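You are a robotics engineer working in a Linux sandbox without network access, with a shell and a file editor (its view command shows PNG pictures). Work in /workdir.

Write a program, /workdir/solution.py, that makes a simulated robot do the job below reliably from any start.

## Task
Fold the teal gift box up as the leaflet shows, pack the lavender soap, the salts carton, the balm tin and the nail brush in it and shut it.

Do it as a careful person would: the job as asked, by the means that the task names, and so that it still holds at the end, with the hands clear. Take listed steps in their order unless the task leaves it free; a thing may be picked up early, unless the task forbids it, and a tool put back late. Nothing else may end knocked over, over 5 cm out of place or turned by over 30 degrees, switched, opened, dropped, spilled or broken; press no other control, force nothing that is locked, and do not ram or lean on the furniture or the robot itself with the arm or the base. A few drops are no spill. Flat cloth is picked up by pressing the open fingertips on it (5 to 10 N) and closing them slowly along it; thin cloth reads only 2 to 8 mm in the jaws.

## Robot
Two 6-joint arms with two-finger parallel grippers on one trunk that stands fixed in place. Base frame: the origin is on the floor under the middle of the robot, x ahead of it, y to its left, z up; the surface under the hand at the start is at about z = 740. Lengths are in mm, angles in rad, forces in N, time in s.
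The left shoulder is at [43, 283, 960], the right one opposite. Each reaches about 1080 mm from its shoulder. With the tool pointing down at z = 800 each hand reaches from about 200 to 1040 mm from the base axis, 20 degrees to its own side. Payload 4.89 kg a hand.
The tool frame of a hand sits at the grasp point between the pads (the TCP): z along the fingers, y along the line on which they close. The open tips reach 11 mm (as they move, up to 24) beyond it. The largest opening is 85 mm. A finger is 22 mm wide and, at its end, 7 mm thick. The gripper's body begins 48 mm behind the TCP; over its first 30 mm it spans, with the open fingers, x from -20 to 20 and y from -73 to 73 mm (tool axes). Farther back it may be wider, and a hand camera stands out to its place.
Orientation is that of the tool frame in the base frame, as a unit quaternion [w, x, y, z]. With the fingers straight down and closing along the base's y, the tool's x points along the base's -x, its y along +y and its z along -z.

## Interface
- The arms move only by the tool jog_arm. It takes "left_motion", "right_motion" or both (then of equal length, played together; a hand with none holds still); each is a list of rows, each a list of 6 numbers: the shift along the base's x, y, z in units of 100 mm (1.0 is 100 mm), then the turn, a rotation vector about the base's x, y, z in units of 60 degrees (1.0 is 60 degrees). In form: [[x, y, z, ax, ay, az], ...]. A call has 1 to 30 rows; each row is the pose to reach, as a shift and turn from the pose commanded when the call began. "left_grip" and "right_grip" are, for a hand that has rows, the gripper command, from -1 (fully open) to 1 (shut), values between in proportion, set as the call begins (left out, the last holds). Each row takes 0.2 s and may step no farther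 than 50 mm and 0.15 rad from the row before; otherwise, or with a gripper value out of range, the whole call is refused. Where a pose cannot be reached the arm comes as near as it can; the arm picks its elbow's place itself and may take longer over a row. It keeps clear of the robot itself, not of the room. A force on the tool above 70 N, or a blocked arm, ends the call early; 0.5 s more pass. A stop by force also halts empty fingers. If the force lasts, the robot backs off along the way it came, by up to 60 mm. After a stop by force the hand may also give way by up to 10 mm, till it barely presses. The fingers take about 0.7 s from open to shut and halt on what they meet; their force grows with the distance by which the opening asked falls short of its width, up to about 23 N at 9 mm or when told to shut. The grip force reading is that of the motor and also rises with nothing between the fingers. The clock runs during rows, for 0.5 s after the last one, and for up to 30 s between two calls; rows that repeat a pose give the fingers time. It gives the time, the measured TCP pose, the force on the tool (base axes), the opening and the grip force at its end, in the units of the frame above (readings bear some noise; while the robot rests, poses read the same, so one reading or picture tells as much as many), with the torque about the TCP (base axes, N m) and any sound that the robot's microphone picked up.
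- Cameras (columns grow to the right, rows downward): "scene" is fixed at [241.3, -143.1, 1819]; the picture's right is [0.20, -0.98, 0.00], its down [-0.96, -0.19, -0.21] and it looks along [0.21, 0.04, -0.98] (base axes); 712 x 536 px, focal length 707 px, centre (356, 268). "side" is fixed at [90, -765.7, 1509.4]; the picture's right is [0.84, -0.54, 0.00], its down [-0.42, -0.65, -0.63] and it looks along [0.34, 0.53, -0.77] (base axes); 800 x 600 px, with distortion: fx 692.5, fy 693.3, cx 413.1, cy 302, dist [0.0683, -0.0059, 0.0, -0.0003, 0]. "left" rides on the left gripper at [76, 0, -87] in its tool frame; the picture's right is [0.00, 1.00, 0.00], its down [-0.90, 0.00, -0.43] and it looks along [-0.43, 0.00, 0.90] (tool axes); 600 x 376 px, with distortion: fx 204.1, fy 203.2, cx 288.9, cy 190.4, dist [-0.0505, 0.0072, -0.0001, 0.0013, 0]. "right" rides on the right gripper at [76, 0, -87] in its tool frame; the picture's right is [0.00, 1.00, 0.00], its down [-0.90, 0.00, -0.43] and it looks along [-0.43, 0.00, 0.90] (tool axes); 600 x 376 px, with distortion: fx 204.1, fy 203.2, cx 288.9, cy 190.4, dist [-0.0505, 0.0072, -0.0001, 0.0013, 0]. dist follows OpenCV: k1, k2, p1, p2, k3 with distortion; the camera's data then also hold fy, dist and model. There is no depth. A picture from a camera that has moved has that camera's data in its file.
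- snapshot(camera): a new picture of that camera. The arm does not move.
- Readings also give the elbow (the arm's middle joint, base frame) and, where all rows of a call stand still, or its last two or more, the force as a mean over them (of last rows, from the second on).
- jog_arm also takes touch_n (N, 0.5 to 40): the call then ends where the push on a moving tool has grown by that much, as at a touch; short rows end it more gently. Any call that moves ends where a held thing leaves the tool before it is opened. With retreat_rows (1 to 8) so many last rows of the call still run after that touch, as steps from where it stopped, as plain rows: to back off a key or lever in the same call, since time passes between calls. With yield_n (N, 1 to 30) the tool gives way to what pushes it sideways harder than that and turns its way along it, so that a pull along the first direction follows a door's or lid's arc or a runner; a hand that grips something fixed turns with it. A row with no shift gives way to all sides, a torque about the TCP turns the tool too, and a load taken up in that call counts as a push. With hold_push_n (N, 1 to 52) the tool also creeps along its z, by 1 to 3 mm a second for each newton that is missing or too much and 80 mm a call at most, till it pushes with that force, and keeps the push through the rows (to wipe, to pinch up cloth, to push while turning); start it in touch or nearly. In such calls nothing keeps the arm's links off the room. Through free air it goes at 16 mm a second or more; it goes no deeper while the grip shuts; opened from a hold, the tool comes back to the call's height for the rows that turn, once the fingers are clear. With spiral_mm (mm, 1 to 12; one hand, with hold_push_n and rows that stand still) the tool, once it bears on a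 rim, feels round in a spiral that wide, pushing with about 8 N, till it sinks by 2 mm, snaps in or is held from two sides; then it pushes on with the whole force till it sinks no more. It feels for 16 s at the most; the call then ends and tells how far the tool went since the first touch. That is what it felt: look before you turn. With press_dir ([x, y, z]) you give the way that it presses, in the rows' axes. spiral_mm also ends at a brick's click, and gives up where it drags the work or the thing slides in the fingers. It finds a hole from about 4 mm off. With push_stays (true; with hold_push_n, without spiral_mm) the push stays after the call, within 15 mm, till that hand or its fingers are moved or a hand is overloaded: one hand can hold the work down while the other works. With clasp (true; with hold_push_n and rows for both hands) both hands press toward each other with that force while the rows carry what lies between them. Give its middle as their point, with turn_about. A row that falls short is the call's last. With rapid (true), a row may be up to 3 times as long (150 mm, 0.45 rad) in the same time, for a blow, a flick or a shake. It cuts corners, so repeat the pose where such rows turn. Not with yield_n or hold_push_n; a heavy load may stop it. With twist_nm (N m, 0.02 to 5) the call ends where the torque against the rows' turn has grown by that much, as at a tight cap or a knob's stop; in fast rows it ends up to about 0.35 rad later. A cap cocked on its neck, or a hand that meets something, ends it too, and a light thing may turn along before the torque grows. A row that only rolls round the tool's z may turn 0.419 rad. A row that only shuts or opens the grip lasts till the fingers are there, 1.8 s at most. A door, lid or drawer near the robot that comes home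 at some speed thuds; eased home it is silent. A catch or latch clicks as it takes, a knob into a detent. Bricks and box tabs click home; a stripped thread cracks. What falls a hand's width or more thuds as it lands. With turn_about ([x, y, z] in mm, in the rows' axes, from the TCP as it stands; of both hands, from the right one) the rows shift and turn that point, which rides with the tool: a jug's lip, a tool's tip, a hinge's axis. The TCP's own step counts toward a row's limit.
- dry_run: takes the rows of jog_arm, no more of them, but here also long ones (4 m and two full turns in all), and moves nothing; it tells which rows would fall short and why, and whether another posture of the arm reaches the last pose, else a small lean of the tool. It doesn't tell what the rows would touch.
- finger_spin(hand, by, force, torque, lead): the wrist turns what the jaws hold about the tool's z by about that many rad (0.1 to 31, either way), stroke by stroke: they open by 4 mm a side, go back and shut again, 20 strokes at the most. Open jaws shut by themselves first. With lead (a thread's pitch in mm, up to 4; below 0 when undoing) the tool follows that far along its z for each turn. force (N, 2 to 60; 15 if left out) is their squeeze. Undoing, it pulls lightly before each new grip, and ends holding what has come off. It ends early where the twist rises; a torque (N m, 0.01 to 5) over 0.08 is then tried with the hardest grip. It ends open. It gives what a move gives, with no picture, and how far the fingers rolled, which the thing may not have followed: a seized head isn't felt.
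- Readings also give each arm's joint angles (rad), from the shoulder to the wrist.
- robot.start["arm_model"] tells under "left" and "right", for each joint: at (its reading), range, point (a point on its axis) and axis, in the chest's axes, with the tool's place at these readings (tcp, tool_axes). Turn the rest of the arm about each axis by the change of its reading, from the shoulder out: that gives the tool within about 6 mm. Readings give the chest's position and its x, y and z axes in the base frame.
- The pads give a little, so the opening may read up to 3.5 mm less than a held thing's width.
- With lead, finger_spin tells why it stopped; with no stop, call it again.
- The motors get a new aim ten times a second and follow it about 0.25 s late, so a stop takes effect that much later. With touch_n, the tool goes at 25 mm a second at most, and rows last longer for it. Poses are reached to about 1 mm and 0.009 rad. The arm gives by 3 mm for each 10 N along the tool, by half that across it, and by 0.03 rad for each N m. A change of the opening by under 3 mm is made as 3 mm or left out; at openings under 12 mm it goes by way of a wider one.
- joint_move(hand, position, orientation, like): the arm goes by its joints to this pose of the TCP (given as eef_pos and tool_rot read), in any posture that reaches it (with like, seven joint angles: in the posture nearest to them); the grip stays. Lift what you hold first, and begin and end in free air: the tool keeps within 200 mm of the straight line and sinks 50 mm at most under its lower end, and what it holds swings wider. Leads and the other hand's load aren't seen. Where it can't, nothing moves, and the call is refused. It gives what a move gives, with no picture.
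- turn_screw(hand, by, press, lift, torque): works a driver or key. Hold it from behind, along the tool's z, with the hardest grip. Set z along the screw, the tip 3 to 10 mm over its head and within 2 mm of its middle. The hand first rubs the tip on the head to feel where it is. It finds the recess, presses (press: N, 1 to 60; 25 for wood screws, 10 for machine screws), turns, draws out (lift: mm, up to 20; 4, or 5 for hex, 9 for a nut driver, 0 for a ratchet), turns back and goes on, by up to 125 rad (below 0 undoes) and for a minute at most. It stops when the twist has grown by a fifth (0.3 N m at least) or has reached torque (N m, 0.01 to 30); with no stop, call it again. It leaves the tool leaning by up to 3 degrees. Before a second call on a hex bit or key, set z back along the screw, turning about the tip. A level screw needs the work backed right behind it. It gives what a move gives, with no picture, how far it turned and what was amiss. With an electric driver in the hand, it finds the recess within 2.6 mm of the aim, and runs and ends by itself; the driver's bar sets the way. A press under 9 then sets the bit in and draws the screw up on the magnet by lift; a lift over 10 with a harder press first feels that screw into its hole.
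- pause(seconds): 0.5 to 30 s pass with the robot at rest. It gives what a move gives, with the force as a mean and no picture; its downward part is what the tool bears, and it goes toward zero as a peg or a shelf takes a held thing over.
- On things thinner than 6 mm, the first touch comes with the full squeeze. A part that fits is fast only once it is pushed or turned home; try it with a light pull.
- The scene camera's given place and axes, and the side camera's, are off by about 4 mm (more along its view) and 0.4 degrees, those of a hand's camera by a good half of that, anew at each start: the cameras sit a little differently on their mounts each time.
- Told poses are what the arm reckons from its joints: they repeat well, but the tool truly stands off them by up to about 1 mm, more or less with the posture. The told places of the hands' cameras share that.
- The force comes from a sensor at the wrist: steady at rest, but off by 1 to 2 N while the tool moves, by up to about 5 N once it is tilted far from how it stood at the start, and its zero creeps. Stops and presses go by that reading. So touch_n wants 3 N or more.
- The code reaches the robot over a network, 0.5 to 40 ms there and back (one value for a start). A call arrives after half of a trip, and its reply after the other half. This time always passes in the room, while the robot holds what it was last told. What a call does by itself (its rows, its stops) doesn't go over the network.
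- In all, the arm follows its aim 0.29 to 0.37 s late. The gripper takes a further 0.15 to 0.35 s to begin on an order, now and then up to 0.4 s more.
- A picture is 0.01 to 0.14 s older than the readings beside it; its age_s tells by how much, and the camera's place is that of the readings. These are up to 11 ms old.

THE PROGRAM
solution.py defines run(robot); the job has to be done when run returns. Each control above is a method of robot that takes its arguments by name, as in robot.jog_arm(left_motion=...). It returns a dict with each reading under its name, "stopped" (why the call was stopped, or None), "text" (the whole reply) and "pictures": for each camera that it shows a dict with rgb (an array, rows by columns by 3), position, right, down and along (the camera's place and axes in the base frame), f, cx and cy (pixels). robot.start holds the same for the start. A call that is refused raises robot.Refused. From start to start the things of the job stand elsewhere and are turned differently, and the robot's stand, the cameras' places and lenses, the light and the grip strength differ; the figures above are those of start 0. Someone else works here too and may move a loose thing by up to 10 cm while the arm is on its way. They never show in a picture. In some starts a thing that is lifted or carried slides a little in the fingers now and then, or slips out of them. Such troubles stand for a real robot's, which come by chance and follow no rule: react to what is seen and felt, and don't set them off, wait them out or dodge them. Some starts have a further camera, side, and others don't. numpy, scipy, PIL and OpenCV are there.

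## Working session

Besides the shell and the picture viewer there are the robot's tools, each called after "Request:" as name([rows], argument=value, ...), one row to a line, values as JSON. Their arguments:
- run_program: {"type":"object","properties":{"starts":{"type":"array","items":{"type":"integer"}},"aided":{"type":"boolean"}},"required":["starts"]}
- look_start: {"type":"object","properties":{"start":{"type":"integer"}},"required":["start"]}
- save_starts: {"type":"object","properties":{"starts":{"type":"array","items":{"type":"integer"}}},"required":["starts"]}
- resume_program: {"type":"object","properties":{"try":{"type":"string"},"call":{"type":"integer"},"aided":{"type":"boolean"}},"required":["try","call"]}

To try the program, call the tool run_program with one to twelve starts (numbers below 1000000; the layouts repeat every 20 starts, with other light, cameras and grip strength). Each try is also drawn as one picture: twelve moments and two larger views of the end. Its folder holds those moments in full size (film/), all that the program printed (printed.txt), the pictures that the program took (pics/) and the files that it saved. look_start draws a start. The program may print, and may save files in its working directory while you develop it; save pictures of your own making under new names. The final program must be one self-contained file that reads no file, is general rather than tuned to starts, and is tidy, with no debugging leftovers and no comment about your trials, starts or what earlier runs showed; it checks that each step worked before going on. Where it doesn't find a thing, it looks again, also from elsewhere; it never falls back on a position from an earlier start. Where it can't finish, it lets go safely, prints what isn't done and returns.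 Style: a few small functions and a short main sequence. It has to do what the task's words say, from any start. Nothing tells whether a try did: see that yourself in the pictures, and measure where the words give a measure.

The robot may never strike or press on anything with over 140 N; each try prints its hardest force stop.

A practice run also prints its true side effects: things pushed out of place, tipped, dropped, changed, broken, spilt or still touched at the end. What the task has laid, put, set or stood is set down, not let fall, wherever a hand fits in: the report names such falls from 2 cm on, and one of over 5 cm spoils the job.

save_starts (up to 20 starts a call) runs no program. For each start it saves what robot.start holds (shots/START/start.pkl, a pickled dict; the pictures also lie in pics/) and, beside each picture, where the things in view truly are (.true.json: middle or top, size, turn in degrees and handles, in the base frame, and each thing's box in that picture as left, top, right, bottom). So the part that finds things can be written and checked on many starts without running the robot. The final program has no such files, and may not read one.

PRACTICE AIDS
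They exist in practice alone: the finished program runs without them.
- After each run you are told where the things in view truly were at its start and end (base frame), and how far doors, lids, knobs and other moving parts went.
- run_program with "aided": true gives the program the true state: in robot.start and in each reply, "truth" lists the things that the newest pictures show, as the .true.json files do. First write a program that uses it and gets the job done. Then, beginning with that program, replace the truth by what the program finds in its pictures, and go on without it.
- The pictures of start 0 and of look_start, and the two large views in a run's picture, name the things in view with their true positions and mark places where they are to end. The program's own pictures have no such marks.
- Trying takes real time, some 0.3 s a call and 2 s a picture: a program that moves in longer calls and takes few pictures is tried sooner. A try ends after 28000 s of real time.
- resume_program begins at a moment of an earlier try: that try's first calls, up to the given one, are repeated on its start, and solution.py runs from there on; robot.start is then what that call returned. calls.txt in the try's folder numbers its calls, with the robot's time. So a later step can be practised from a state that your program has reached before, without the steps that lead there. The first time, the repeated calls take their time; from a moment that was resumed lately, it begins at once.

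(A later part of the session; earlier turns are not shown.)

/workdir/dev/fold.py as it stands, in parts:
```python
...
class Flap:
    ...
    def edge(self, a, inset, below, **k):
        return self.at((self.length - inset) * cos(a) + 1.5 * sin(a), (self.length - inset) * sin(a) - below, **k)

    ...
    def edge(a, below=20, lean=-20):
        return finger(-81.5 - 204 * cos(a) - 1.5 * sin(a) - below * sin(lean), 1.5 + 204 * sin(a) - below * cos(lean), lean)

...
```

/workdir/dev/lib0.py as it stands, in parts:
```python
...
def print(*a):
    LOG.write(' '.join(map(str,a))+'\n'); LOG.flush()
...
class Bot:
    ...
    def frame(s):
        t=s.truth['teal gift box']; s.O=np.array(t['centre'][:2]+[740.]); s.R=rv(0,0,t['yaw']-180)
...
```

```bash
cd /workdir && cat > dev/data.py <<'EOF'
import pickle,glob,numpy as np
def load(run='019'):
    out={}
    for d in sorted(glob.glob(f'/workdir/runs/{run}_start*')):
        s=int(d.split('start')[1])
        out[s]={t:(p,T,e) for t,p,T,e in pickle.load(open(d+'/data.pkl','rb'))}
    return out
EOF
python3 - <<'EOF'
import sys; sys.path.insert(0,'dev')
from data import *
import cv2
D=load()
print({s:list(d) for s,d in D.items()}[20])
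p,T,e=D[20]['survey']; print({k:(v if k!='rgb' else v.shape) for k,v in p.items()})
for n,t in T.items(): print(n,t)
ims=[]
for s,d in D.items():
    im=d['survey'][0]['rgb'][:,:,::-1].copy(); cv2.putText(im,str(s),(5,25),0,.8,(0,0,255),2); ims.append(im)
ims+= [ims[0]*0]*2
cv2.imwrite('v/m.png',np.vstack([np.hstack(ims[i:i+3]) for i in range(0,12,3)]))
EOF
```

```text
['survey', 'scene', 'rsurvey', 'a', 'b', 'c', 'items', 'lavender soap', 'salts carton', 'balm tin', 'nail brush']
{'position': array([ 342.9,   30.9, 1111.2]), 'right': array([ 0.e+00,  1.e+00, -7.e-04]), 'down': array([9.024e-01, 3.000e-04, 4.309e-01]), 'along': array([ 4.309e-01, -7.000e-04, -9.024e-01]), 'f': 204.1, 'cx': 288.9, 'cy': 190.4, 'fy': 203.2, 'dist': array([-0.0505,  0.0072, -0.0001,  0.0013,  0.    ]), 'model': 'radial', 'age_s': 0.082, 'rgb': (376, 600, 3)}
teal gift box {'name': 'teal gift box', 'centre': [458.0, -221.0, 741.0], 'size': [163.0, 163.0, 3.0], 'yaw': 164.0, 'tilt': 0, 'foot_top_z': [740.0, 743.0]}
lavender soap {'name': 'lavender soap', 'centre': [563.0, 76.0, 750.0], 'size': [72.0, 44.0, 21.0], 'yaw': 14.0, 'tilt': 0, 'foot_top_z': [740.0, 761.0]}
teal gift box inside {'name': 'teal gift box inside', 'top': [458.0, -222.0, 743.0], 'size': [136.0, 126.0], 'yaw': 164.0}
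salts carton {'name': 'salts carton', 'centre': [561.0, 228.0, 750.0], 'size': [70.0, 40.0, 20.0], 'yaw': -148.0, 'tilt': 0, 'foot_top_z': [740.0, 760.0]}
balm tin {'name': 'balm tin', 'centre': [410.0, 77.0, 749.0], 'size': [41.0, 41.0, 19.0], 'yaw': 114.0, 'tilt': 0, 'foot_top_z': [740.0, 759.0]}
nail brush {'name': 'nail brush', 'centre': [436.0, 153.0, 750.0], 'size': [70.0, 30.0, 21.0], 'yaw': -154.0, 'tilt': 0, 'foot_top_z': [740.0, 761.0]}
boat leaflet {'name': 'boat leaflet', 'centre': [751.0, -440.0, 873.0], 'size': [420.0, 193.0, 265.0], 'yaw': 90.0, 'tilt': 0, 'foot_top_z': [740.0, 1005.0]}
gift box leaflet {'name': 'gift box leaflet', 'centre': [756.0, 49.0, 873.0], 'size': [420.0, 193.0, 265.0], 'yaw': -86.0, 'tilt': 0, 'foot_top_z': [740.0, 1005.0]}
teal gift box left side {'name': 'teal gift box left side', 'centre': [561.0, -250.0, 741.0], 'moves': 'turns', 'axis': [-0.28, -0.96, 0.0], 'pivot': [536.0, -243.0, 741.0], 'now': -0.0, 'shut_open': [90.0, 0.0]}
teal gift box left back ear {'name': 'teal gift box left back ear', 'centre': [531.0, -353.0, 741.0], 'handles': [[515.0, -371.0, 741.0]], 'moves': 'turns', 'axis': [-0.96, 0.28, 0.0], 'pivot': [540.0, -326.0, 741.0], 'now': 0.0, 'shut_open': [90.0, 0.0]}
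teal gift box left front ear {'name': 'teal gift box left front ear', 'centre': [591.0, -147.0, 741.0], 'handles': [[587.0, -122.0, 741.0]], 'moves': 'turns', 'axis': [0.96, -0.28, 0.0], 'pivot': [583.0, -175.0, 741.0], 'now': -0.0, 'shut_open': [90.0, 0.0]}
teal gift box left lid wing {'name': 'teal gift box left lid wing', 'centre': [492.0, -452.0, 741.0], 'handles': [[504.0, -467.0, 741.0]], 'moves': 'turns', 'axis': [-0.28, -0.96, 0.0], 'pivot': [474.0, -443.0, 741.0], 'now': 0.0, 'shut_open': [90.0, 0.0]}
teal gift box back wall {'name': 'teal gift box back wall', 'centre': [428.0, -324.0, 741.0], 'moves': 'turns', 'axis': [-0.96, 0.28, 0.0], 'pivot': [435.0, -299.0, 741.0], 'now': -0.0, 'shut_open': [90.0, 0.0]}
teal gift box front wall {'name': 'teal gift box front wall', 'centre': [488.0, -117.0, 741.0], 'moves': 'turns', 'axis': [0.96, -0.28, 0.0], 'pivot': [481.0, -142.0, 741.0], 'now': -0.0, 'shut_open': [90.0, 0.0]}
teal gift box wall top {'name': 'teal gift box wall top', 'centre': [496.0, -90.0, 741.0], 'moves': 'turns', 'axis': [0.96, -0.28, 0.0], 'pivot': [495.0, -93.0, 741.0], 'now': -0.0, 'shut_open': [90.0, 0.0]}
teal gift box lid {'name': 'teal gift box lid', 'centre': [400.0, -422.0, 741.0], 'moves': 'turns', 'axis': [-0.96, 0.28, 0.0], 'pivot': [421.0, -348.0, 741.0], 'now': 0.0, 'shut_open': [90.0, 0.0]}
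teal gift box lid flap {'name': 'teal gift box lid flap', 'centre': [373.0, -515.0, 741.0], 'handles': [[369.0, -529.0, 741.0]], 'moves': 'turns', 'axis': [-0.96, 0.28, 0.0], 'pivot': [379.0, -495.0, 741.0], 'now': 0.0, 'shut_open': [90.0, 0.0]}
teal gift box right front ear {'name': 'teal gift box right front ear', 'centre': [385.0, -88.0, 741.0], 'handles': [[395.0, -67.0, 741.0]], 'moves': 'turns', 'axis': [0.96, -0.28, 0.0], 'pivot': [376.0, -116.0, 741.0], 'now': -0.0, 'shut_open': [90.0, 0.0]}
teal gift box inner wall {'name': 'teal gift box inner wall', 'centre': [504.0, -62.0, 741.0], 'handles': [[508.0, -46.0, 741.0]], 'moves': 'turns', 'axis': [0.96, -0.28, 0.0], 'pivot': [497.0, -87.0, 741.0], 'now': -0.0, 'shut_open': [90.0, 0.0]}
teal gift box right lid wing {'name': 'teal gift box right lid wing', 'centre': [306.0, -398.0, 741.0], 'handles': [[288.0, -405.0, 741.0]], 'moves': 'turns', 'axis': [0.28, 0.96, 0.0], 'pivot': [326.0, -400.0, 741.0], 'now': 0.0, 'shut_open': [90.0, 0.0]}
```

View /workdir/v/m.png

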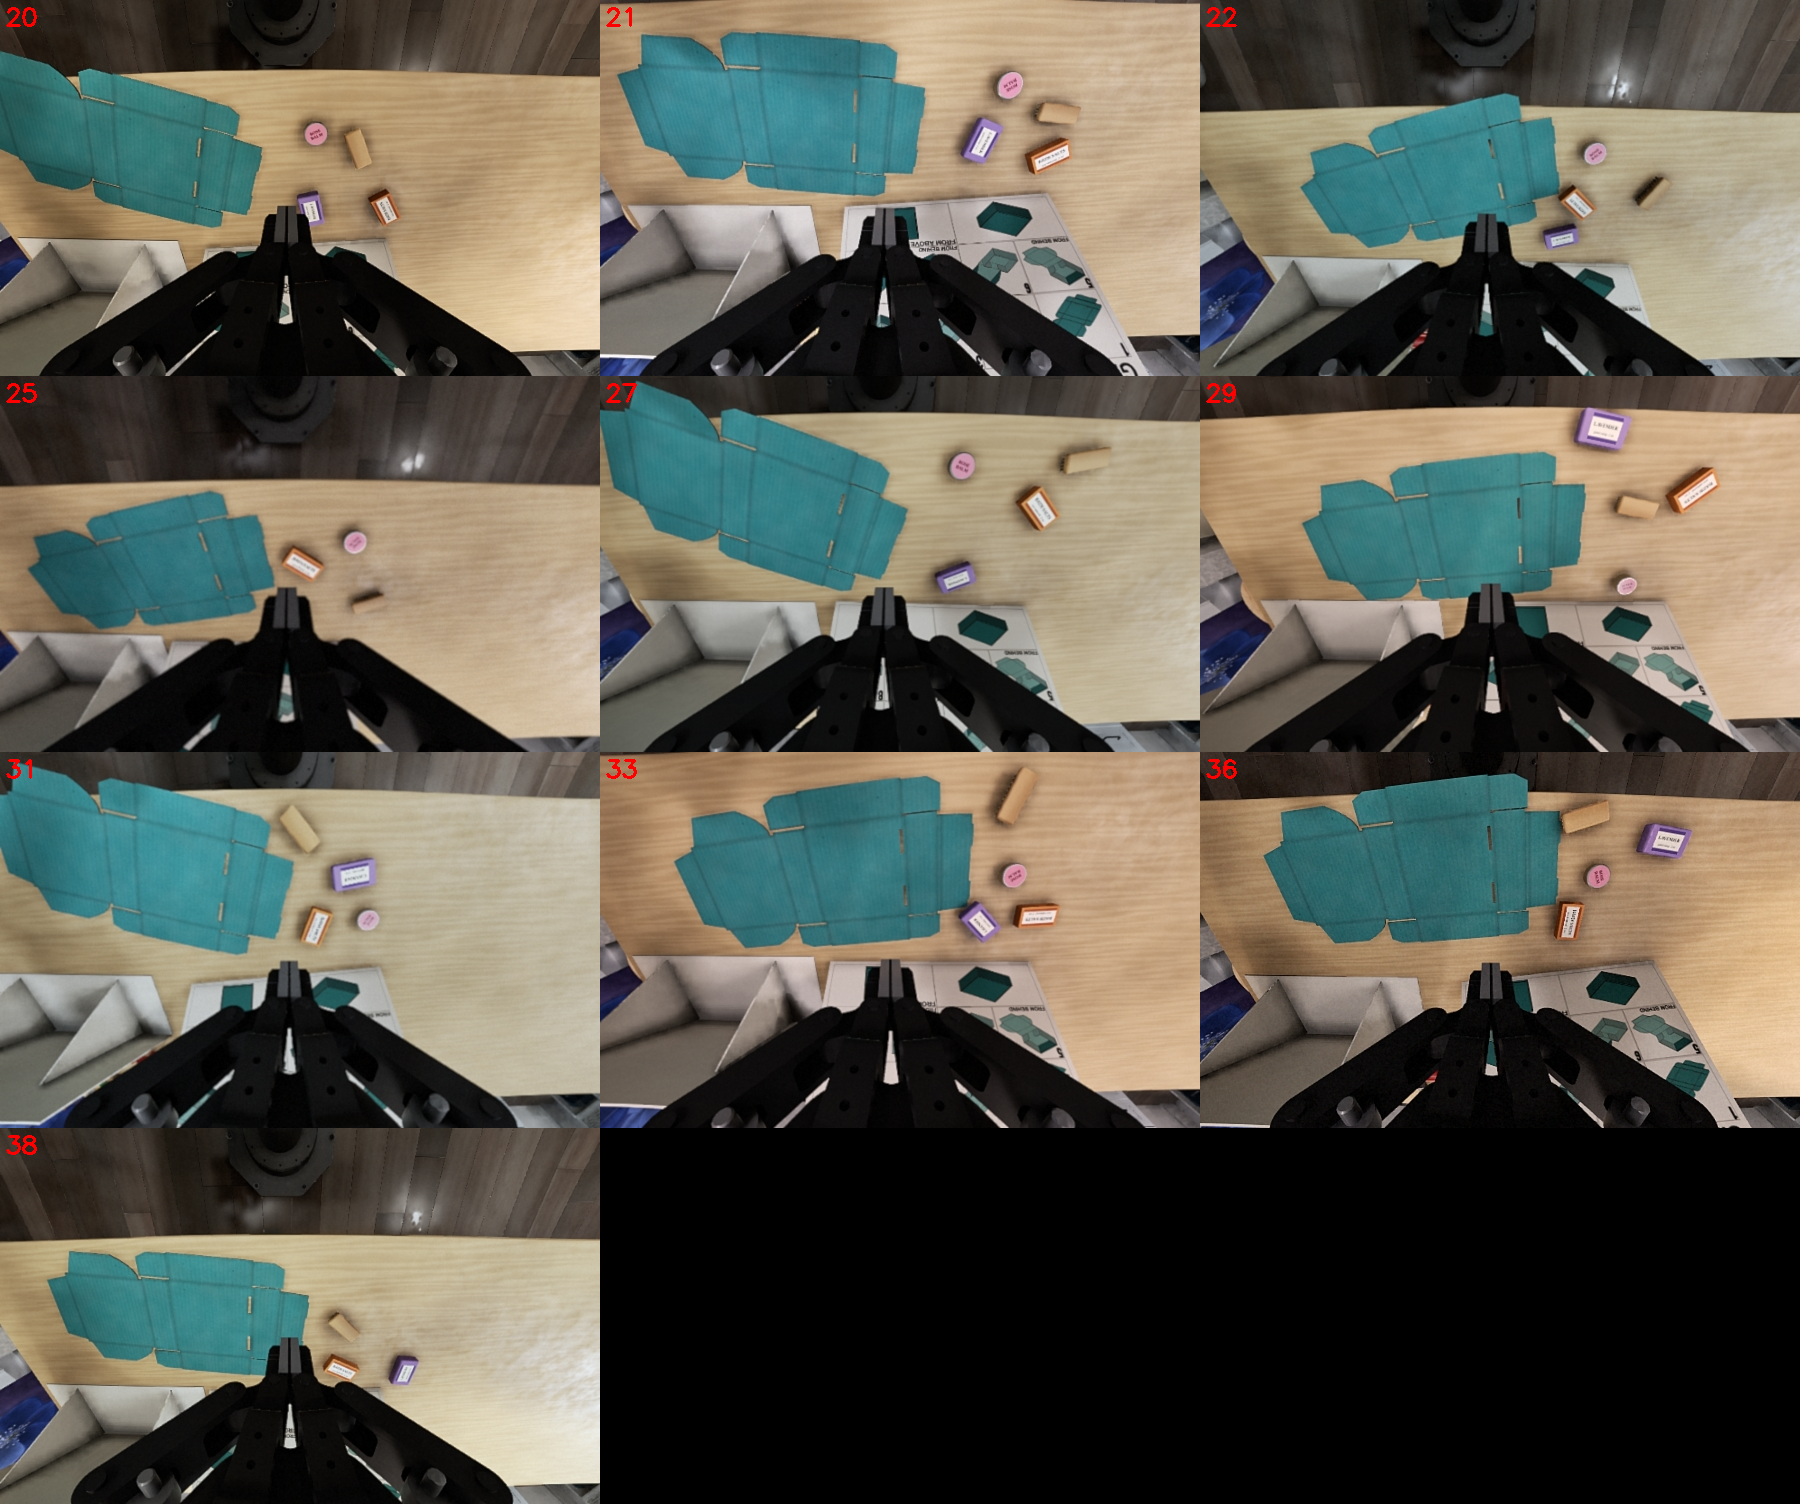

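```bash
cd /workdir && python3 - <<'EOF'
import sys; sys.path.insert(0,'dev')
from data import *
import cv2
D=load()
rows=[]
for s in (20,25,33):
    rows.append(np.hstack([D[s][t][0]['rgb'][:,:,::-1] for t in 'abc']))
cv2.imwrite('v/m.png',np.vstack(rows))
rows=[]
for t in ('lavender soap','salts carton','balm tin','nail brush'):
    ims=[D[s][t][0]['rgb'][60:260,190:390,::-1] for s in D]
    rows.append(np.hstack(ims))
cv2.imwrite('v/m2.png',np.vstack(rows))
EOF
```

```text
(no output)
```

View /workdir/v/m.png

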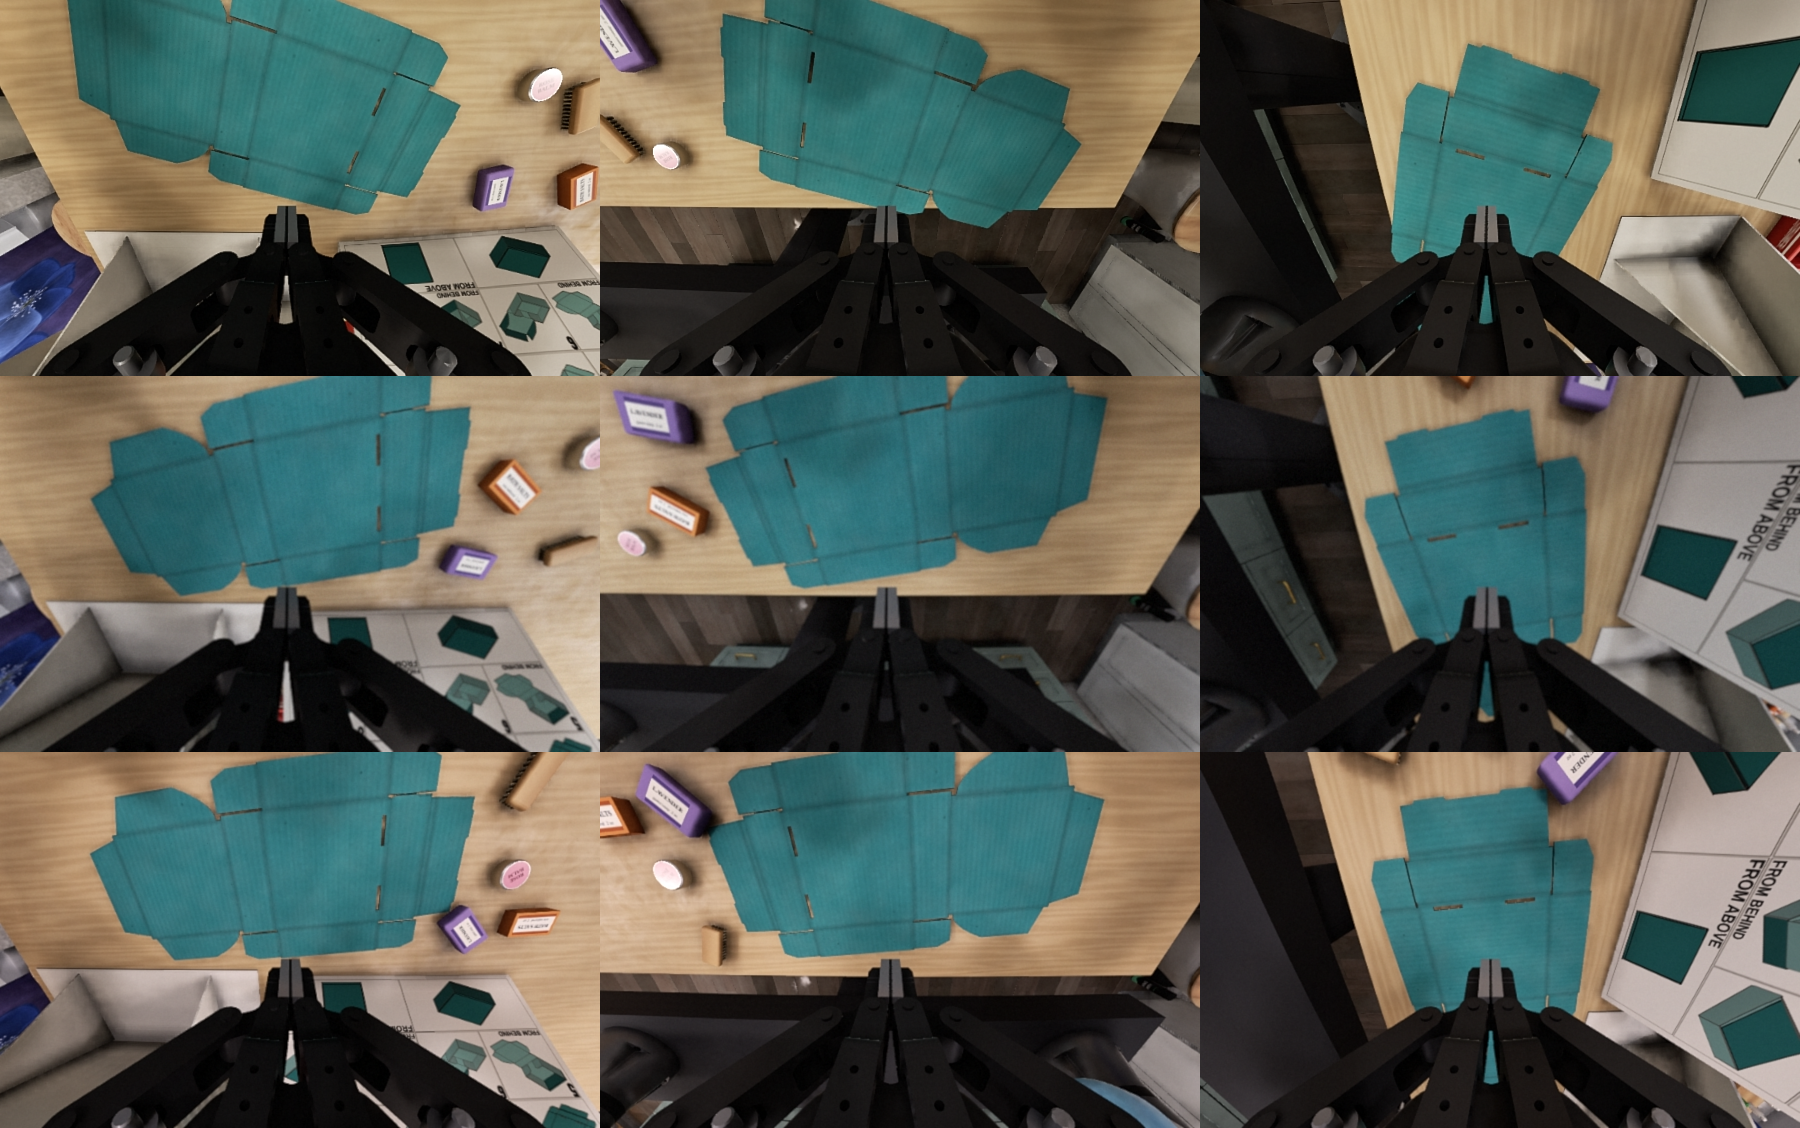

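View /workdir/v/m2.png

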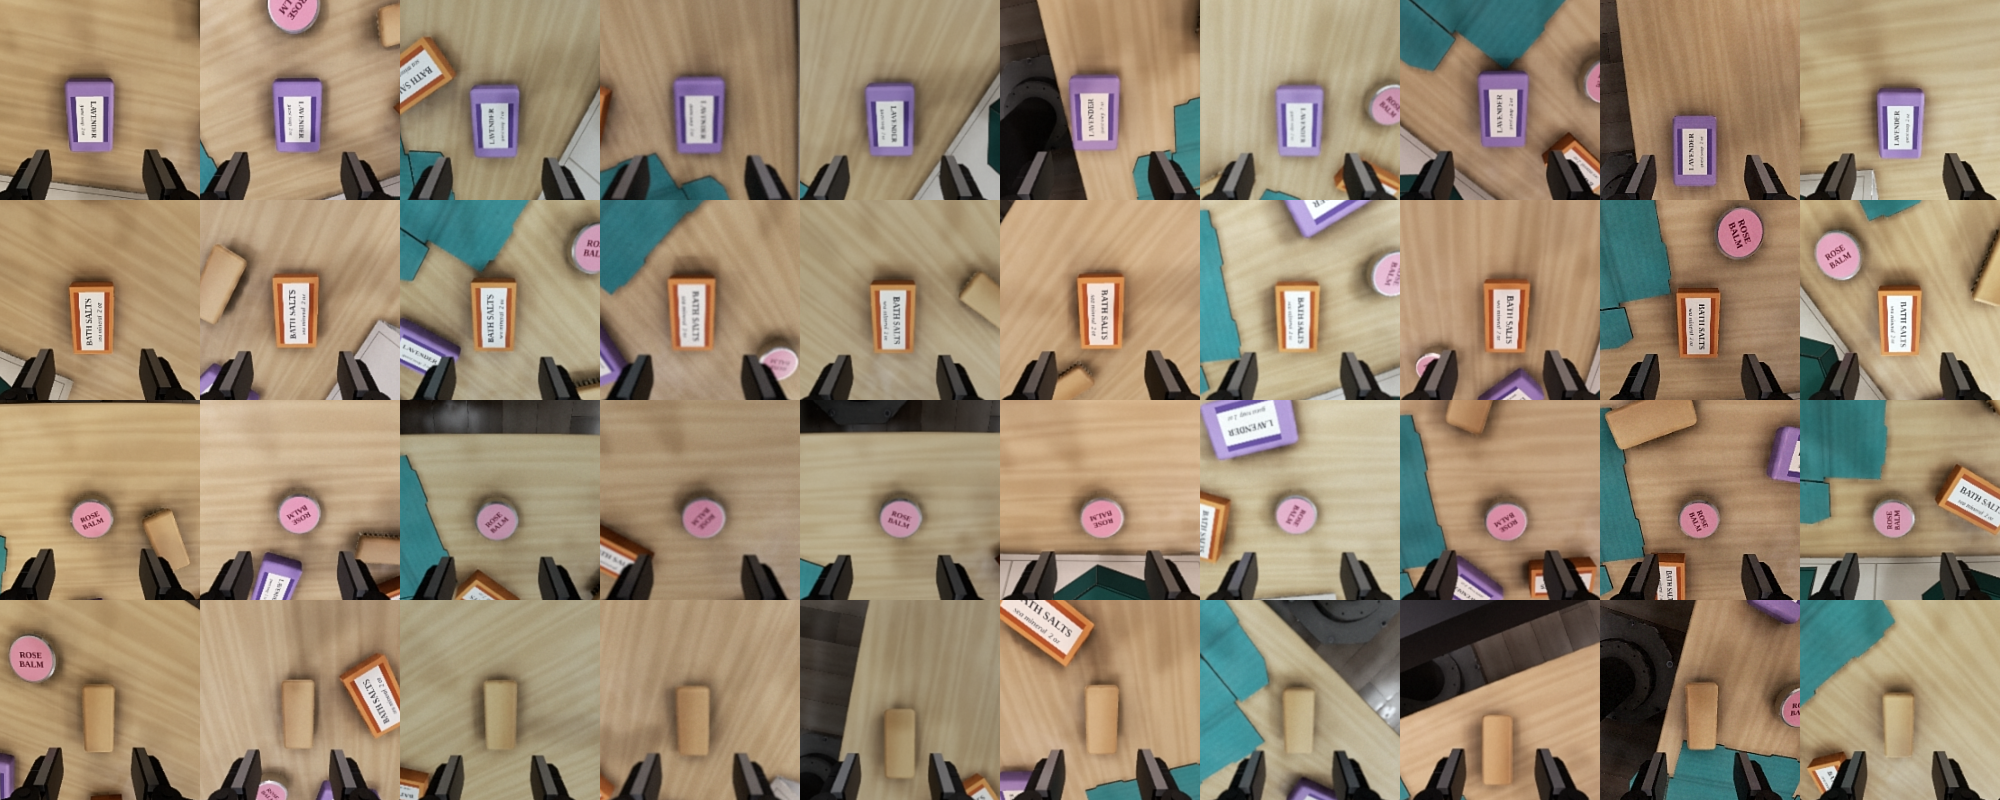

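```bash
cd /workdir
ls runs/018_start0/pics | head -30; python3 - <<'EOF'
import sys; sys.path.insert(0,'dev')
from data import *
import cv2,glob
fs=sorted(glob.glob('runs/018_start0/pics/*left.png'))
print(fs)
ims=[cv2.imread(f) for f in fs][1:7]
while len(ims)<6: ims.append(ims[0]*0)
cv2.imwrite('v/m.png',np.vstack([np.hstack(ims[:3]),np.hstack(ims[3:6])]))
EOF
```

```text
000_left.json
000_left.png
000_right.json
000_right.png
000_scene.json
000_scene.png
000_side.json
000_side.png
145_left.json
145_left.png
230_left.json
230_left.png
236_left.json
236_left.png
243_left.json
243_left.png
250_left.json
250_left.png
277_scene.json
277_scene.png
278_right.json
278_right.png
279_left.json
279_left.png
['runs/018_start0/pics/000_left.png', 'runs/018_start0/pics/145_left.png', 'runs/018_start0/pics/230_left.png', 'runs/018_start0/pics/236_left.png', 'runs/018_start0/pics/243_left.png', 'runs/018_start0/pics/250_left.png', 'runs/018_start0/pics/279_left.png']
```

View /workdir/v/m.png

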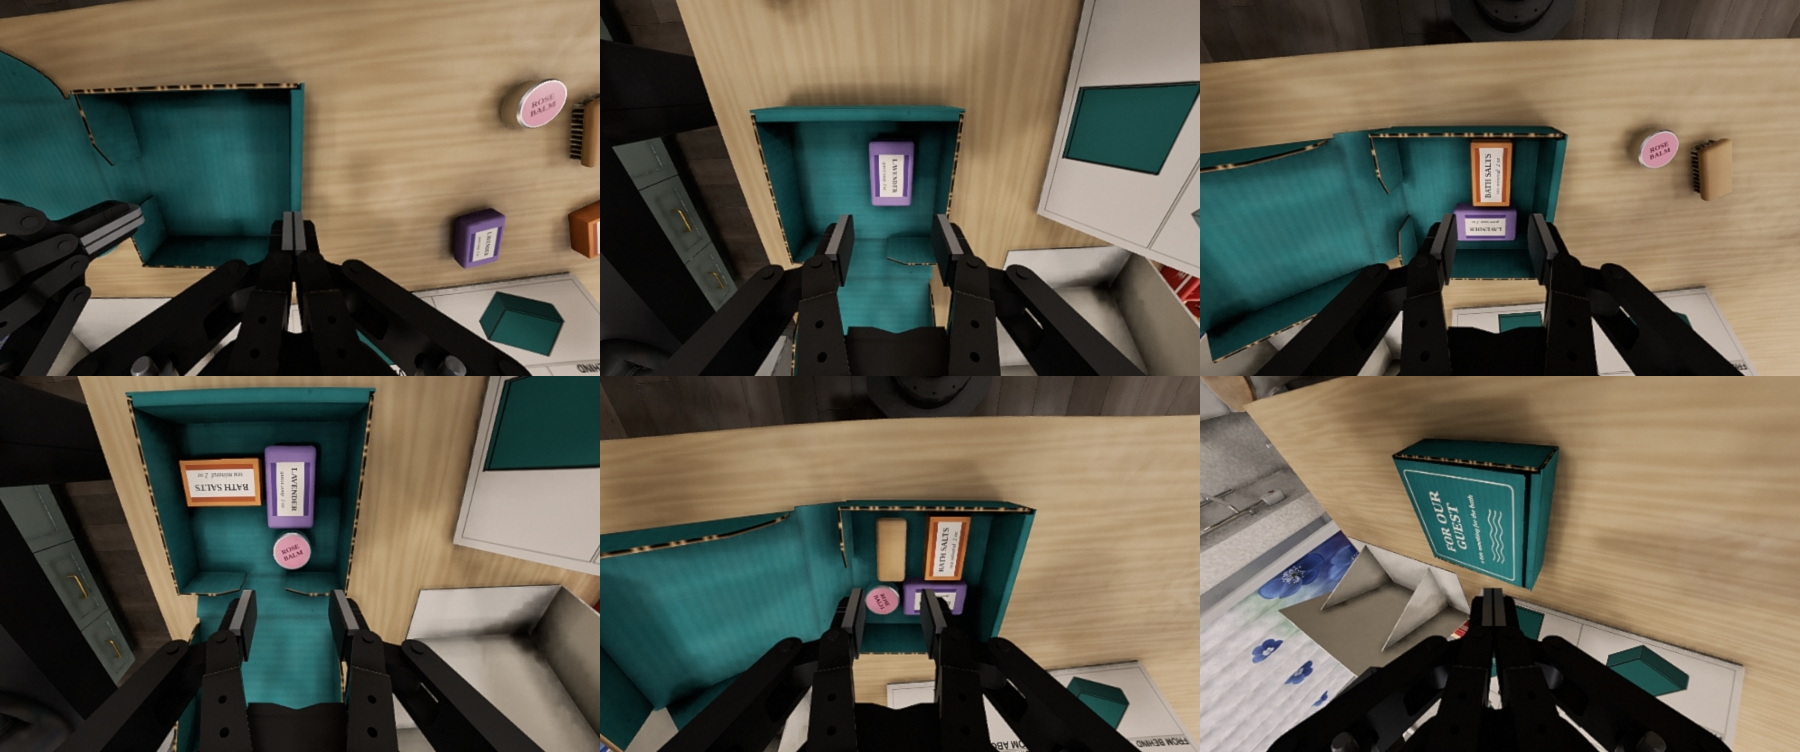

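```bash
mkdir -p /workdir/src && cd /workdir && cat > src/a_base.py <<'EOF'
"""Folds the teal gift box, packs the four things in it and shuts it.

Lengths are in mm, angles in degrees, forces in N. The box's own frame lies on the table under the middle of
its bottom: +x points away from the robot ("far"), +y to the front wall, -y to the lid.
"""
import re

import cv2
import numpy as np
from scipy.ndimage import map_coordinates
from scipy.optimize import least_squares
from scipy.spatial.transform import Rotation

TABLE = 740.0
HANDS = ("left", "right")


class Trouble(Exception):
    """A step did not work."""


def sin(degrees):
    return np.sin(np.radians(degrees))


def cos(degrees):
    return np.cos(np.radians(degrees))


def turn(x, y, z):
    return Rotation.from_rotvec(np.radians([x, y, z]))
EOF
cat > src/b_model.py <<'EOF'


# ---------------------------------------------------------------- the box

def blank():
    """The panels as they lie flat. Name: (parent, a point on the crease, the way out from it, the outline)."""
    def whole(*half):
        return [*half, *[(-x, y) for x, y in half[::-1]]]

    panels = {
        "bottom": (None, (0, 0), (0, 1), whole((81.5, -81.5), (81.5, 81.5))),
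        "front wall": ("bottom", (0, 81.5), (0, 1), whole((82, 81.5), (82, 132.8))),
        "wall top": ("front wall", (0, 132.8), (0, 1), whole((80, 132.8), (80, 139.4))),
        "inner wall": ("wall top", (0, 139.4), (0, 1), whole((79, 139.4), (76, 189), (60, 189), (58, 192), (32, 192), (30, 189))),
        "back wall": ("bottom", (0, -81.5), (0, -1), whole((82, -81.5), (82, -132.7))),
        "lid": ("back wall", (0, -132.7), (0, -1), whole((77, -132.7), (77, -285.5))),
        "lid flap": ("lid", (0, -285.5), (0, -1), whole((72, -285.5), (60, -328))),
    }
    side = [(81.5, -78.3), (132.6, -78.3), (132.6, 78.3), (81.5, 78.3)]
    ear = [(85, 78.3), (131, 78.3), (131, 116), (121, 137), (85, 137)]
    wing = [(77, -138), (87, -141.7), (96, -147.7), (105, -157.7), (113, -170), (119.5, -183), (119.5, -261), (77, -276)]
    for where, sx in (("far", 1), ("near", -1)):
        panels[where + " side"] = ("bottom", (81.5 * sx, 0), (sx, 0), np.multiply(side, (sx, 1)))
        panels[where + " wing"] = ("lid", (77 * sx, 0), (sx, 0), np.multiply(wing, (sx, 1)))
        for end, sy in (("front", 1), ("back", -1)):
            panels[f"{where} {end} ear"] = (where + " side", (0, 78.3 * sy), (0, sy), np.multiply(ear, (sx, sy)))
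    return panels


PANELS = blank()


class Box:
    """Where the box lies on the table, and how far each panel is turned up."""

    def __init__(self, x, y, yaw, angles):
        self.x, self.y, self.yaw, self.angles = x, y, yaw, angles

    def but(self, changes):
        """A copy with other values for some of x, y, yaw and the angles."""
        angles = {name: changes.get(name, angle) for name, angle in self.angles.items()}
        return Box(*(changes.get(name, self[name]) for name in ("x", "y", "yaw")), angles)

    def __getitem__(self, name):
        return self.angles[name] if name in self.angles else getattr(self, name)

    def along(self, x, y, z=0):
        """A vector of the box's frame in the base's axes."""
        return turn(0, 0, self.yaw).apply([x, y, z])

    def pose(self, x, y, z, side, lean_x=0, lean_y=0, opening=0):
        """A hand's pose (see tcp_of), given in the box's frame."""
        return np.array([*(self.along(x, y, z) + [self.x, self.y, TABLE]), side + self.yaw,
                         *self.along(lean_x, lean_y)[:2], opening])

    def faces(self, eye):
        """The corners of each panel's face that is turned to the eye, in the base frame."""
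        placed = {None: (turn(0, 0, self.yaw).as_matrix(), np.array([self.x, self.y, TABLE + 1.5]))}
        for name, (parent, crease, way, outline) in PANELS.items():
            (rot, at), crease = placed[parent], np.array([*crease, 0])
            turned = rot @ turn(*np.multiply((way[1], -way[0], 0), self.angles[name])).as_matrix()
            rot, at = placed[name] = turned, at + (rot - turned) @ crease
            yield outline @ rot.T[:2] + at + rot[:, 2] * 1.5 * np.sign(rot[:, 2] @ (eye - at))
EOF
cat > src/c_see.py <<'EOF'


# ---------------------------------------------------------------- seeing

class View:
    """A picture of a hand's camera. `mount` corrects the camera's place: a shift and a turn in its own axes."""

    def __init__(self, picture, mount=np.zeros(6)):
        self.picture, self.rgb = picture, picture["rgb"].astype("f4")
        self.remount(mount)
        r, g, b = cv2.split(cv2.GaussianBlur(self.rgb, (0, 0), 0.7))
        cyan = np.minimum((g + b) / 2, 1.1 * np.minimum(g, b))
        self.teal = self.filled(cyan - r > 5 + 0.1 * cyan)
        u, v = np.meshgrid(np.arange(r.shape[1]) - picture["cx"], np.arange(r.shape[0]) - picture["cy"])
        u, v = np.abs(u / picture["f"]), v / picture["fy"]
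        self.clear = (u > 0.2) & (v < 0.16 + 0.5 * u) | (v < 0.03)  # not hidden by the shut fingers
        inside, outside = (cv2.distanceTransform(m, cv2.DIST_L2, 0) for m in (self.teal, 1 - self.teal))
        self.off_teal = cv2.GaussianBlur(outside - inside + self.teal - 0.5, (0, 0), 1.0)

    def remount(self, mount):
        axes = np.array([self.picture[name] for name in ("right", "down", "along")])
        self.eye = self.picture["position"] + mount[:3] @ axes
        self.axes = turn(*mount[3:]).as_matrix() @ axes

    @staticmethod
    def filled(mask):
        return cv2.morphologyEx(mask.astype("u1"), cv2.MORPH_CLOSE, np.ones((5, 5), "u1"))

    def pixels(self, points):
        """Columns and rows of points of the base frame."""
        p = self.picture
        x, y, depth = np.moveaxis((points - self.eye) @ self.axes.T, -1, 0)
        x, y = x / np.maximum(depth, 20), y / np.maximum(depth, 20)
        k1, k2, p1, p2, _ = p["dist"]
        r2 = np.minimum(x * x + y * y, 4)
        bent = 1 + k1 * r2 + k2 * r2 ** 2 + 2 * (p1 * y + p2 * x)
        return np.stack([(x * bent + p2 * r2) * p["f"] + p["cx"], (y * bent + p1 * r2) * p["fy"] + p["cy"]], -1)

    def outlines(self, box):
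        """Pixels along the rim of each panel."""
        share = np.linspace(0.1, 0.9, 5)[:, None]
        for corners in box.faces(self.eye):
            rim = corners[:, None] + share * (np.roll(corners, -1, 0) - corners)[:, None]
            yield self.pixels(np.concatenate([corners[:, None], rim], 1).reshape(-1, 3))

    def drawn(self, box):
        mask = np.zeros_like(self.teal)
        for outline in self.outlines(box):
            cv2.fillPoly(mask, [np.int32(outline * 16)], 1, shift=4)
        return self.filled(mask)

    def overlap(self, box):
        """The teal pixels that the box covers, less the others that it covers."""
        covered = self.teal[(self.drawn(box) > 0) & self.clear]
        return 2 * int(covered.sum()) - len(covered)

    def rim(self, box):
        """Which of the outlines' points lie in clear view, on the edge of the box's picture."""
        at = np.concatenate(list(self.outlines(box))).T[::-1]
        depth = cv2.distanceTransform(self.drawn(box), cv2.DIST_L2, 0)
        clear = cv2.erode(self.clear.astype("u1"), np.ones((9, 9), "u1"), borderValue=0)
        return (map_coordinates(depth, at, order=1) < 1.7) & (map_coordinates(clear, at, order=0) > 0)

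    def misses(self, box, rim):
        """By how many pixels those points miss the edge of the teal."""
        at = np.concatenate(list(self.outlines(box)))[rim].T[::-1]
        return map_coordinates(self.off_teal, at, order=1, mode="nearest")


def scan(view, box, ranges):
    """Tries each of the named values over its range, in turn, and keeps what covers the teal best."""
    for name, steps in ranges:
        box = max((box.but({name: box[name] + step}) for step in sorted(steps, key=abs)), key=view.overlap)
    return box


def fit(views, box, doubts, mount=None):
    """Lays the box's outline on the teal's edge. `doubts` tells how far each value may be off.
    Given a mount, fits that as well. Returns the box, the mount and the share of the outline that fits."""
    spread = np.r_[list(doubts.values()), [] if mount is None else [3, 3, 3, 0.3, 0.3, 0.3]]

    def tried(steps):
        steps = steps * spread
        for view in views if mount is not None else ():
            view.remount(mount + steps[-6:])
        return box.but({name: box[name] + step for name, step in zip(doubts, steps)})

    def misses(steps):
        now = tried(steps)
        return np.concatenate([view.misses(now, rim) for view, rim in zip(views, rims)])

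    def costs(steps, soft):
        return np.r_[soft * np.arctan(misses(steps) / soft), 1.5 * steps]

    steps = np.zeros(len(spread))
    for soft in (6, 2.5, 1.2):
        rims = [view.rim(tried(steps)) for view in views]
        steps = least_squares(costs, steps, args=(soft,), max_nfev=15, xtol=1e-3).x
    good = np.abs(misses(steps)) < 2
    return tried(steps), None if mount is None else mount + (steps * spread)[-6:], good.sum() / max(len(good), 60)
EOF
cat > dev/t1.py <<'EOF'
import sys,time; sys.path.insert(0,'/workdir/dev')
from data import *
exec(''.join(open(f'/workdir/src/{n}.py').read() for n in ('a_base','b_model','c_see')))
np.set_printoptions(precision=2,suppress=True,linewidth=200)
def overlay(v,box):
    im=cv2.resize(v.picture['rgb'][:,:,::-1],None,fx=2,fy=2,interpolation=cv2.INTER_CUBIC).copy()
    im[cv2.resize((~v.clear).astype('u1'),None,fx=2,fy=2)>0]//=2
    c,_=cv2.findContours(cv2.resize(v.teal,None,fx=2,fy=2,interpolation=cv2.INTER_NEAREST),cv2.RETR_LIST,cv2.CHAIN_APPROX_NONE); cv2.drawContours(im,c,-1,(255,255,0),1)
    rim=v.rim(box); P=np.concatenate(list(v.outlines(box)))[rim]; m=v.misses(box,rim)
    for p,e in zip(P,m): cv2.circle(im,tuple(np.int32(p*2+1)),2,(0,0,255) if abs(e)>2 else (0,255,255) if abs(e)>1 else (0,200,0),-1)
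    return im
if __name__=='__main__':
  D=load(); R=[]
  for s,d in D.items():
    t=d['a'][1]['teal gift box']; tr=np.array([*t['centre'][:2],t['yaw']%360-180]); t0=time.time()
    v=View(d['survey'][0]); box=Box(430,-100,0,dict.fromkeys(PANELS,0.))
    box=scan(v,box,[('y',range(-200,201,10)),('x',range(-150,151,10)),('yaw',range(-30,31,3))]*2)
    e=lambda b:np.array([b.x,b.y,b.yaw])-tr
    o=f'{s} scan{e(box)}'
    pose=dict(x=30,y=30,yaw=10)
    box,_,q=fit([v],box,pose); o+=f' survey{e(box)} {q:.2f}'
    V=[View(d[k][0]) for k in 'abc']
    for v in V: b,_,q=fit([v],box,pose); o+=f' {e(b)} {q:.2f}'
    b,m,q=fit(V,box,pose,np.zeros(6)); o+=f'\n    abc {e(b)} {q:.2f} {m}'
    for v in V: bb,_,q=fit([v],box,pose); o+=f' {e(bb)-e(b)}'
    print(o,round(time.time()-t0,1))
    if s==20: cv2.imwrite('/workdir/v/m.png',np.vstack([overlay(v,b) for v in V[:2]]))
    R.append((b,m))
  pickle.dump([((b.x,b.y,b.yaw),m) for b,m in R],open('/tmp/fits.pkl','wb'))
EOF
python3 dev/t1.py
```

```text
20 scan[-8. -9.  1.] survey[-5.18 -0.44 -0.25] 0.98 [-5.8  -2.27 -0.12] 0.97 [1.48 1.29 0.05] 0.99 [-2.26  4.28 -0.01] 0.99
    abc [-1.59  0.54 -0.14] 0.98 [ 0.79  3.94  0.02  0.05 -0.06 -0.09] [-0.08 -0.47  0.03] [-0.44  0.    0.11] [ 0.32  0.32 -0.  ] 3.0
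21 scan[-2.  2. -1.] survey[-1.22 -2.67 -0.07] 1.00 [-1.88 -3.02 -0.09] 0.98 [1.5  3.95 0.05] 1.00 [-2.49  2.8   0.06] 0.98
    abc [0.05 1.07 0.04] 0.99 [ 1.73  2.03 -0.27  0.02 -0.19 -0.02] [-0.03 -0.27 -0.03] [-0.32  0.08  0.08] [0.3  0.2  0.06] 2.8
22 scan[ 6. -4. -1.] survey[ 1.23 -2.03  0.23] 1.00 [ 2.55 -1.76  0.12] 1.00 [-2.    2.9   0.24] 0.99 [-2.83 -1.28 -0.03] 0.94
    abc [0.12 0.74 0.2 ] 0.98 [ 2.33 -1.49 -1.03 -0.05 -0.01 -0.01] [ 0.29  0.13 -0.08] [-0.09 -0.22  0.04] [-0.43  0.09 -0.21] 3.0
25 scan[-6. -3.  2.] survey[-0.35 -5.79  0.14] 0.98 [-2.63 -1.33  0.03] 0.78 [3.26 3.12 0.55] 0.84 [-0.35  2.91  0.41] 0.95
    abc [ 0.76 -1.24  0.25] 0.99 [ 1.69  1.35  4.18 -0.02 -0.03 -0.02] [ 0.36 -0.25 -0.05] [-0.43 -0.35  0.07] [-0.03  0.49 -0.03] 3.1
27 scan[-3. -4. -1.] survey[-1.61 -3.38 -0.04] 0.98 [-0.88 -3.81  0.06] 1.00 [-1.4   3.67  0.13] 0.97 [-5.07  0.22 -0.19] 1.00
    abc [-1.16  0.06  0.08] 0.99 [ 2.84 -0.09 -0.15  0.   -0.1  -0.04] [ 0.18 -0.08 -0.03] [-0.04 -0.04  0.06] [-0.45  0.3  -0.22] 2.3
29 scan[-1. -1.  1.] survey[-5.09 -0.28  0.37] 0.98 [-5.23  0.06  0.25] 0.96 [4.5  2.72 0.54] 0.90 [-0.08  5.79  0.29] 0.99
    abc [0.13 0.42 0.24] 0.98 [ 0.37  2.87  3.71  0.13 -0.04 -0.05] [-0.03 -0.49 -0.02] [-0.33  0.25  0.12] [ 0.07  0.14 -0.09] 2.1
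31 scan[-5.  2.  2.] survey[-0.48  0.83 -0.29] 0.96 [ 0.4  -3.18 -0.37] 0.75 [-1.84  0.64 -0.07] 0.85 [-0.87 -0.98 -0.12] 0.78
    abc [-0.35  1.25 -0.19] 0.99 [ 1.23  0.87 -4.18  0.01 -0.04 -0.09] [-0.1   0.    0.02] [-0.07 -0.01  0.05] [-0.18  0.03 -0.15] 2.0
33 scan[-1.  3.  1.] survey[-3.61  1.32  0.4 ] 1.00 [-3.81  1.59  0.43] 1.00 [ 4.24 -0.68  0.5 ] 0.99 [0.67 4.72 0.42] 0.99
    abc [0.13 0.6  0.48] 0.99 [-0.29  3.42  1.43  0.08  0.07  0.05] [ 0.27 -0.03 -0.05] [-0.06 -0.28  0.03] [-0.23  0.1  -0.07] 1.9
36 scan[2. 1. 1.] survey[ 1.88 -2.09 -0.22] 0.85 [ 3.23 -3.95 -0.37] 0.73 [-3.33 -4.16  0.05] 0.76 [-1.34 -4.42 -0.26] 0.84
    abc [-0.55 -0.9  -0.14] 0.98 [-0.14 -0.32 -5.43 -0.01 -0.01 -0.  ] [ 0.13 -0.08  0.01] [-0.07 -0.21  0.03] [-0.31  0.39 -0.25] 1.9
38 scan[4. 6. 0.] survey[ 2.58 -0.56 -0.16] 0.95 [ 3.3  -5.71 -0.34] 0.71 [-2.13 -3.5   0.19] 0.73 [ 2.65 -4.47  0.26] 0.75
    abc [ 1.1  -1.09 -0.04] 1.00 [ 0.32  0.36 -5.92 -0.   -0.05 -0.08] [ 0.09 -0.25 -0.02] [-0.36 -0.11  0.06] [0.24 0.21 0.04] 2.4
```

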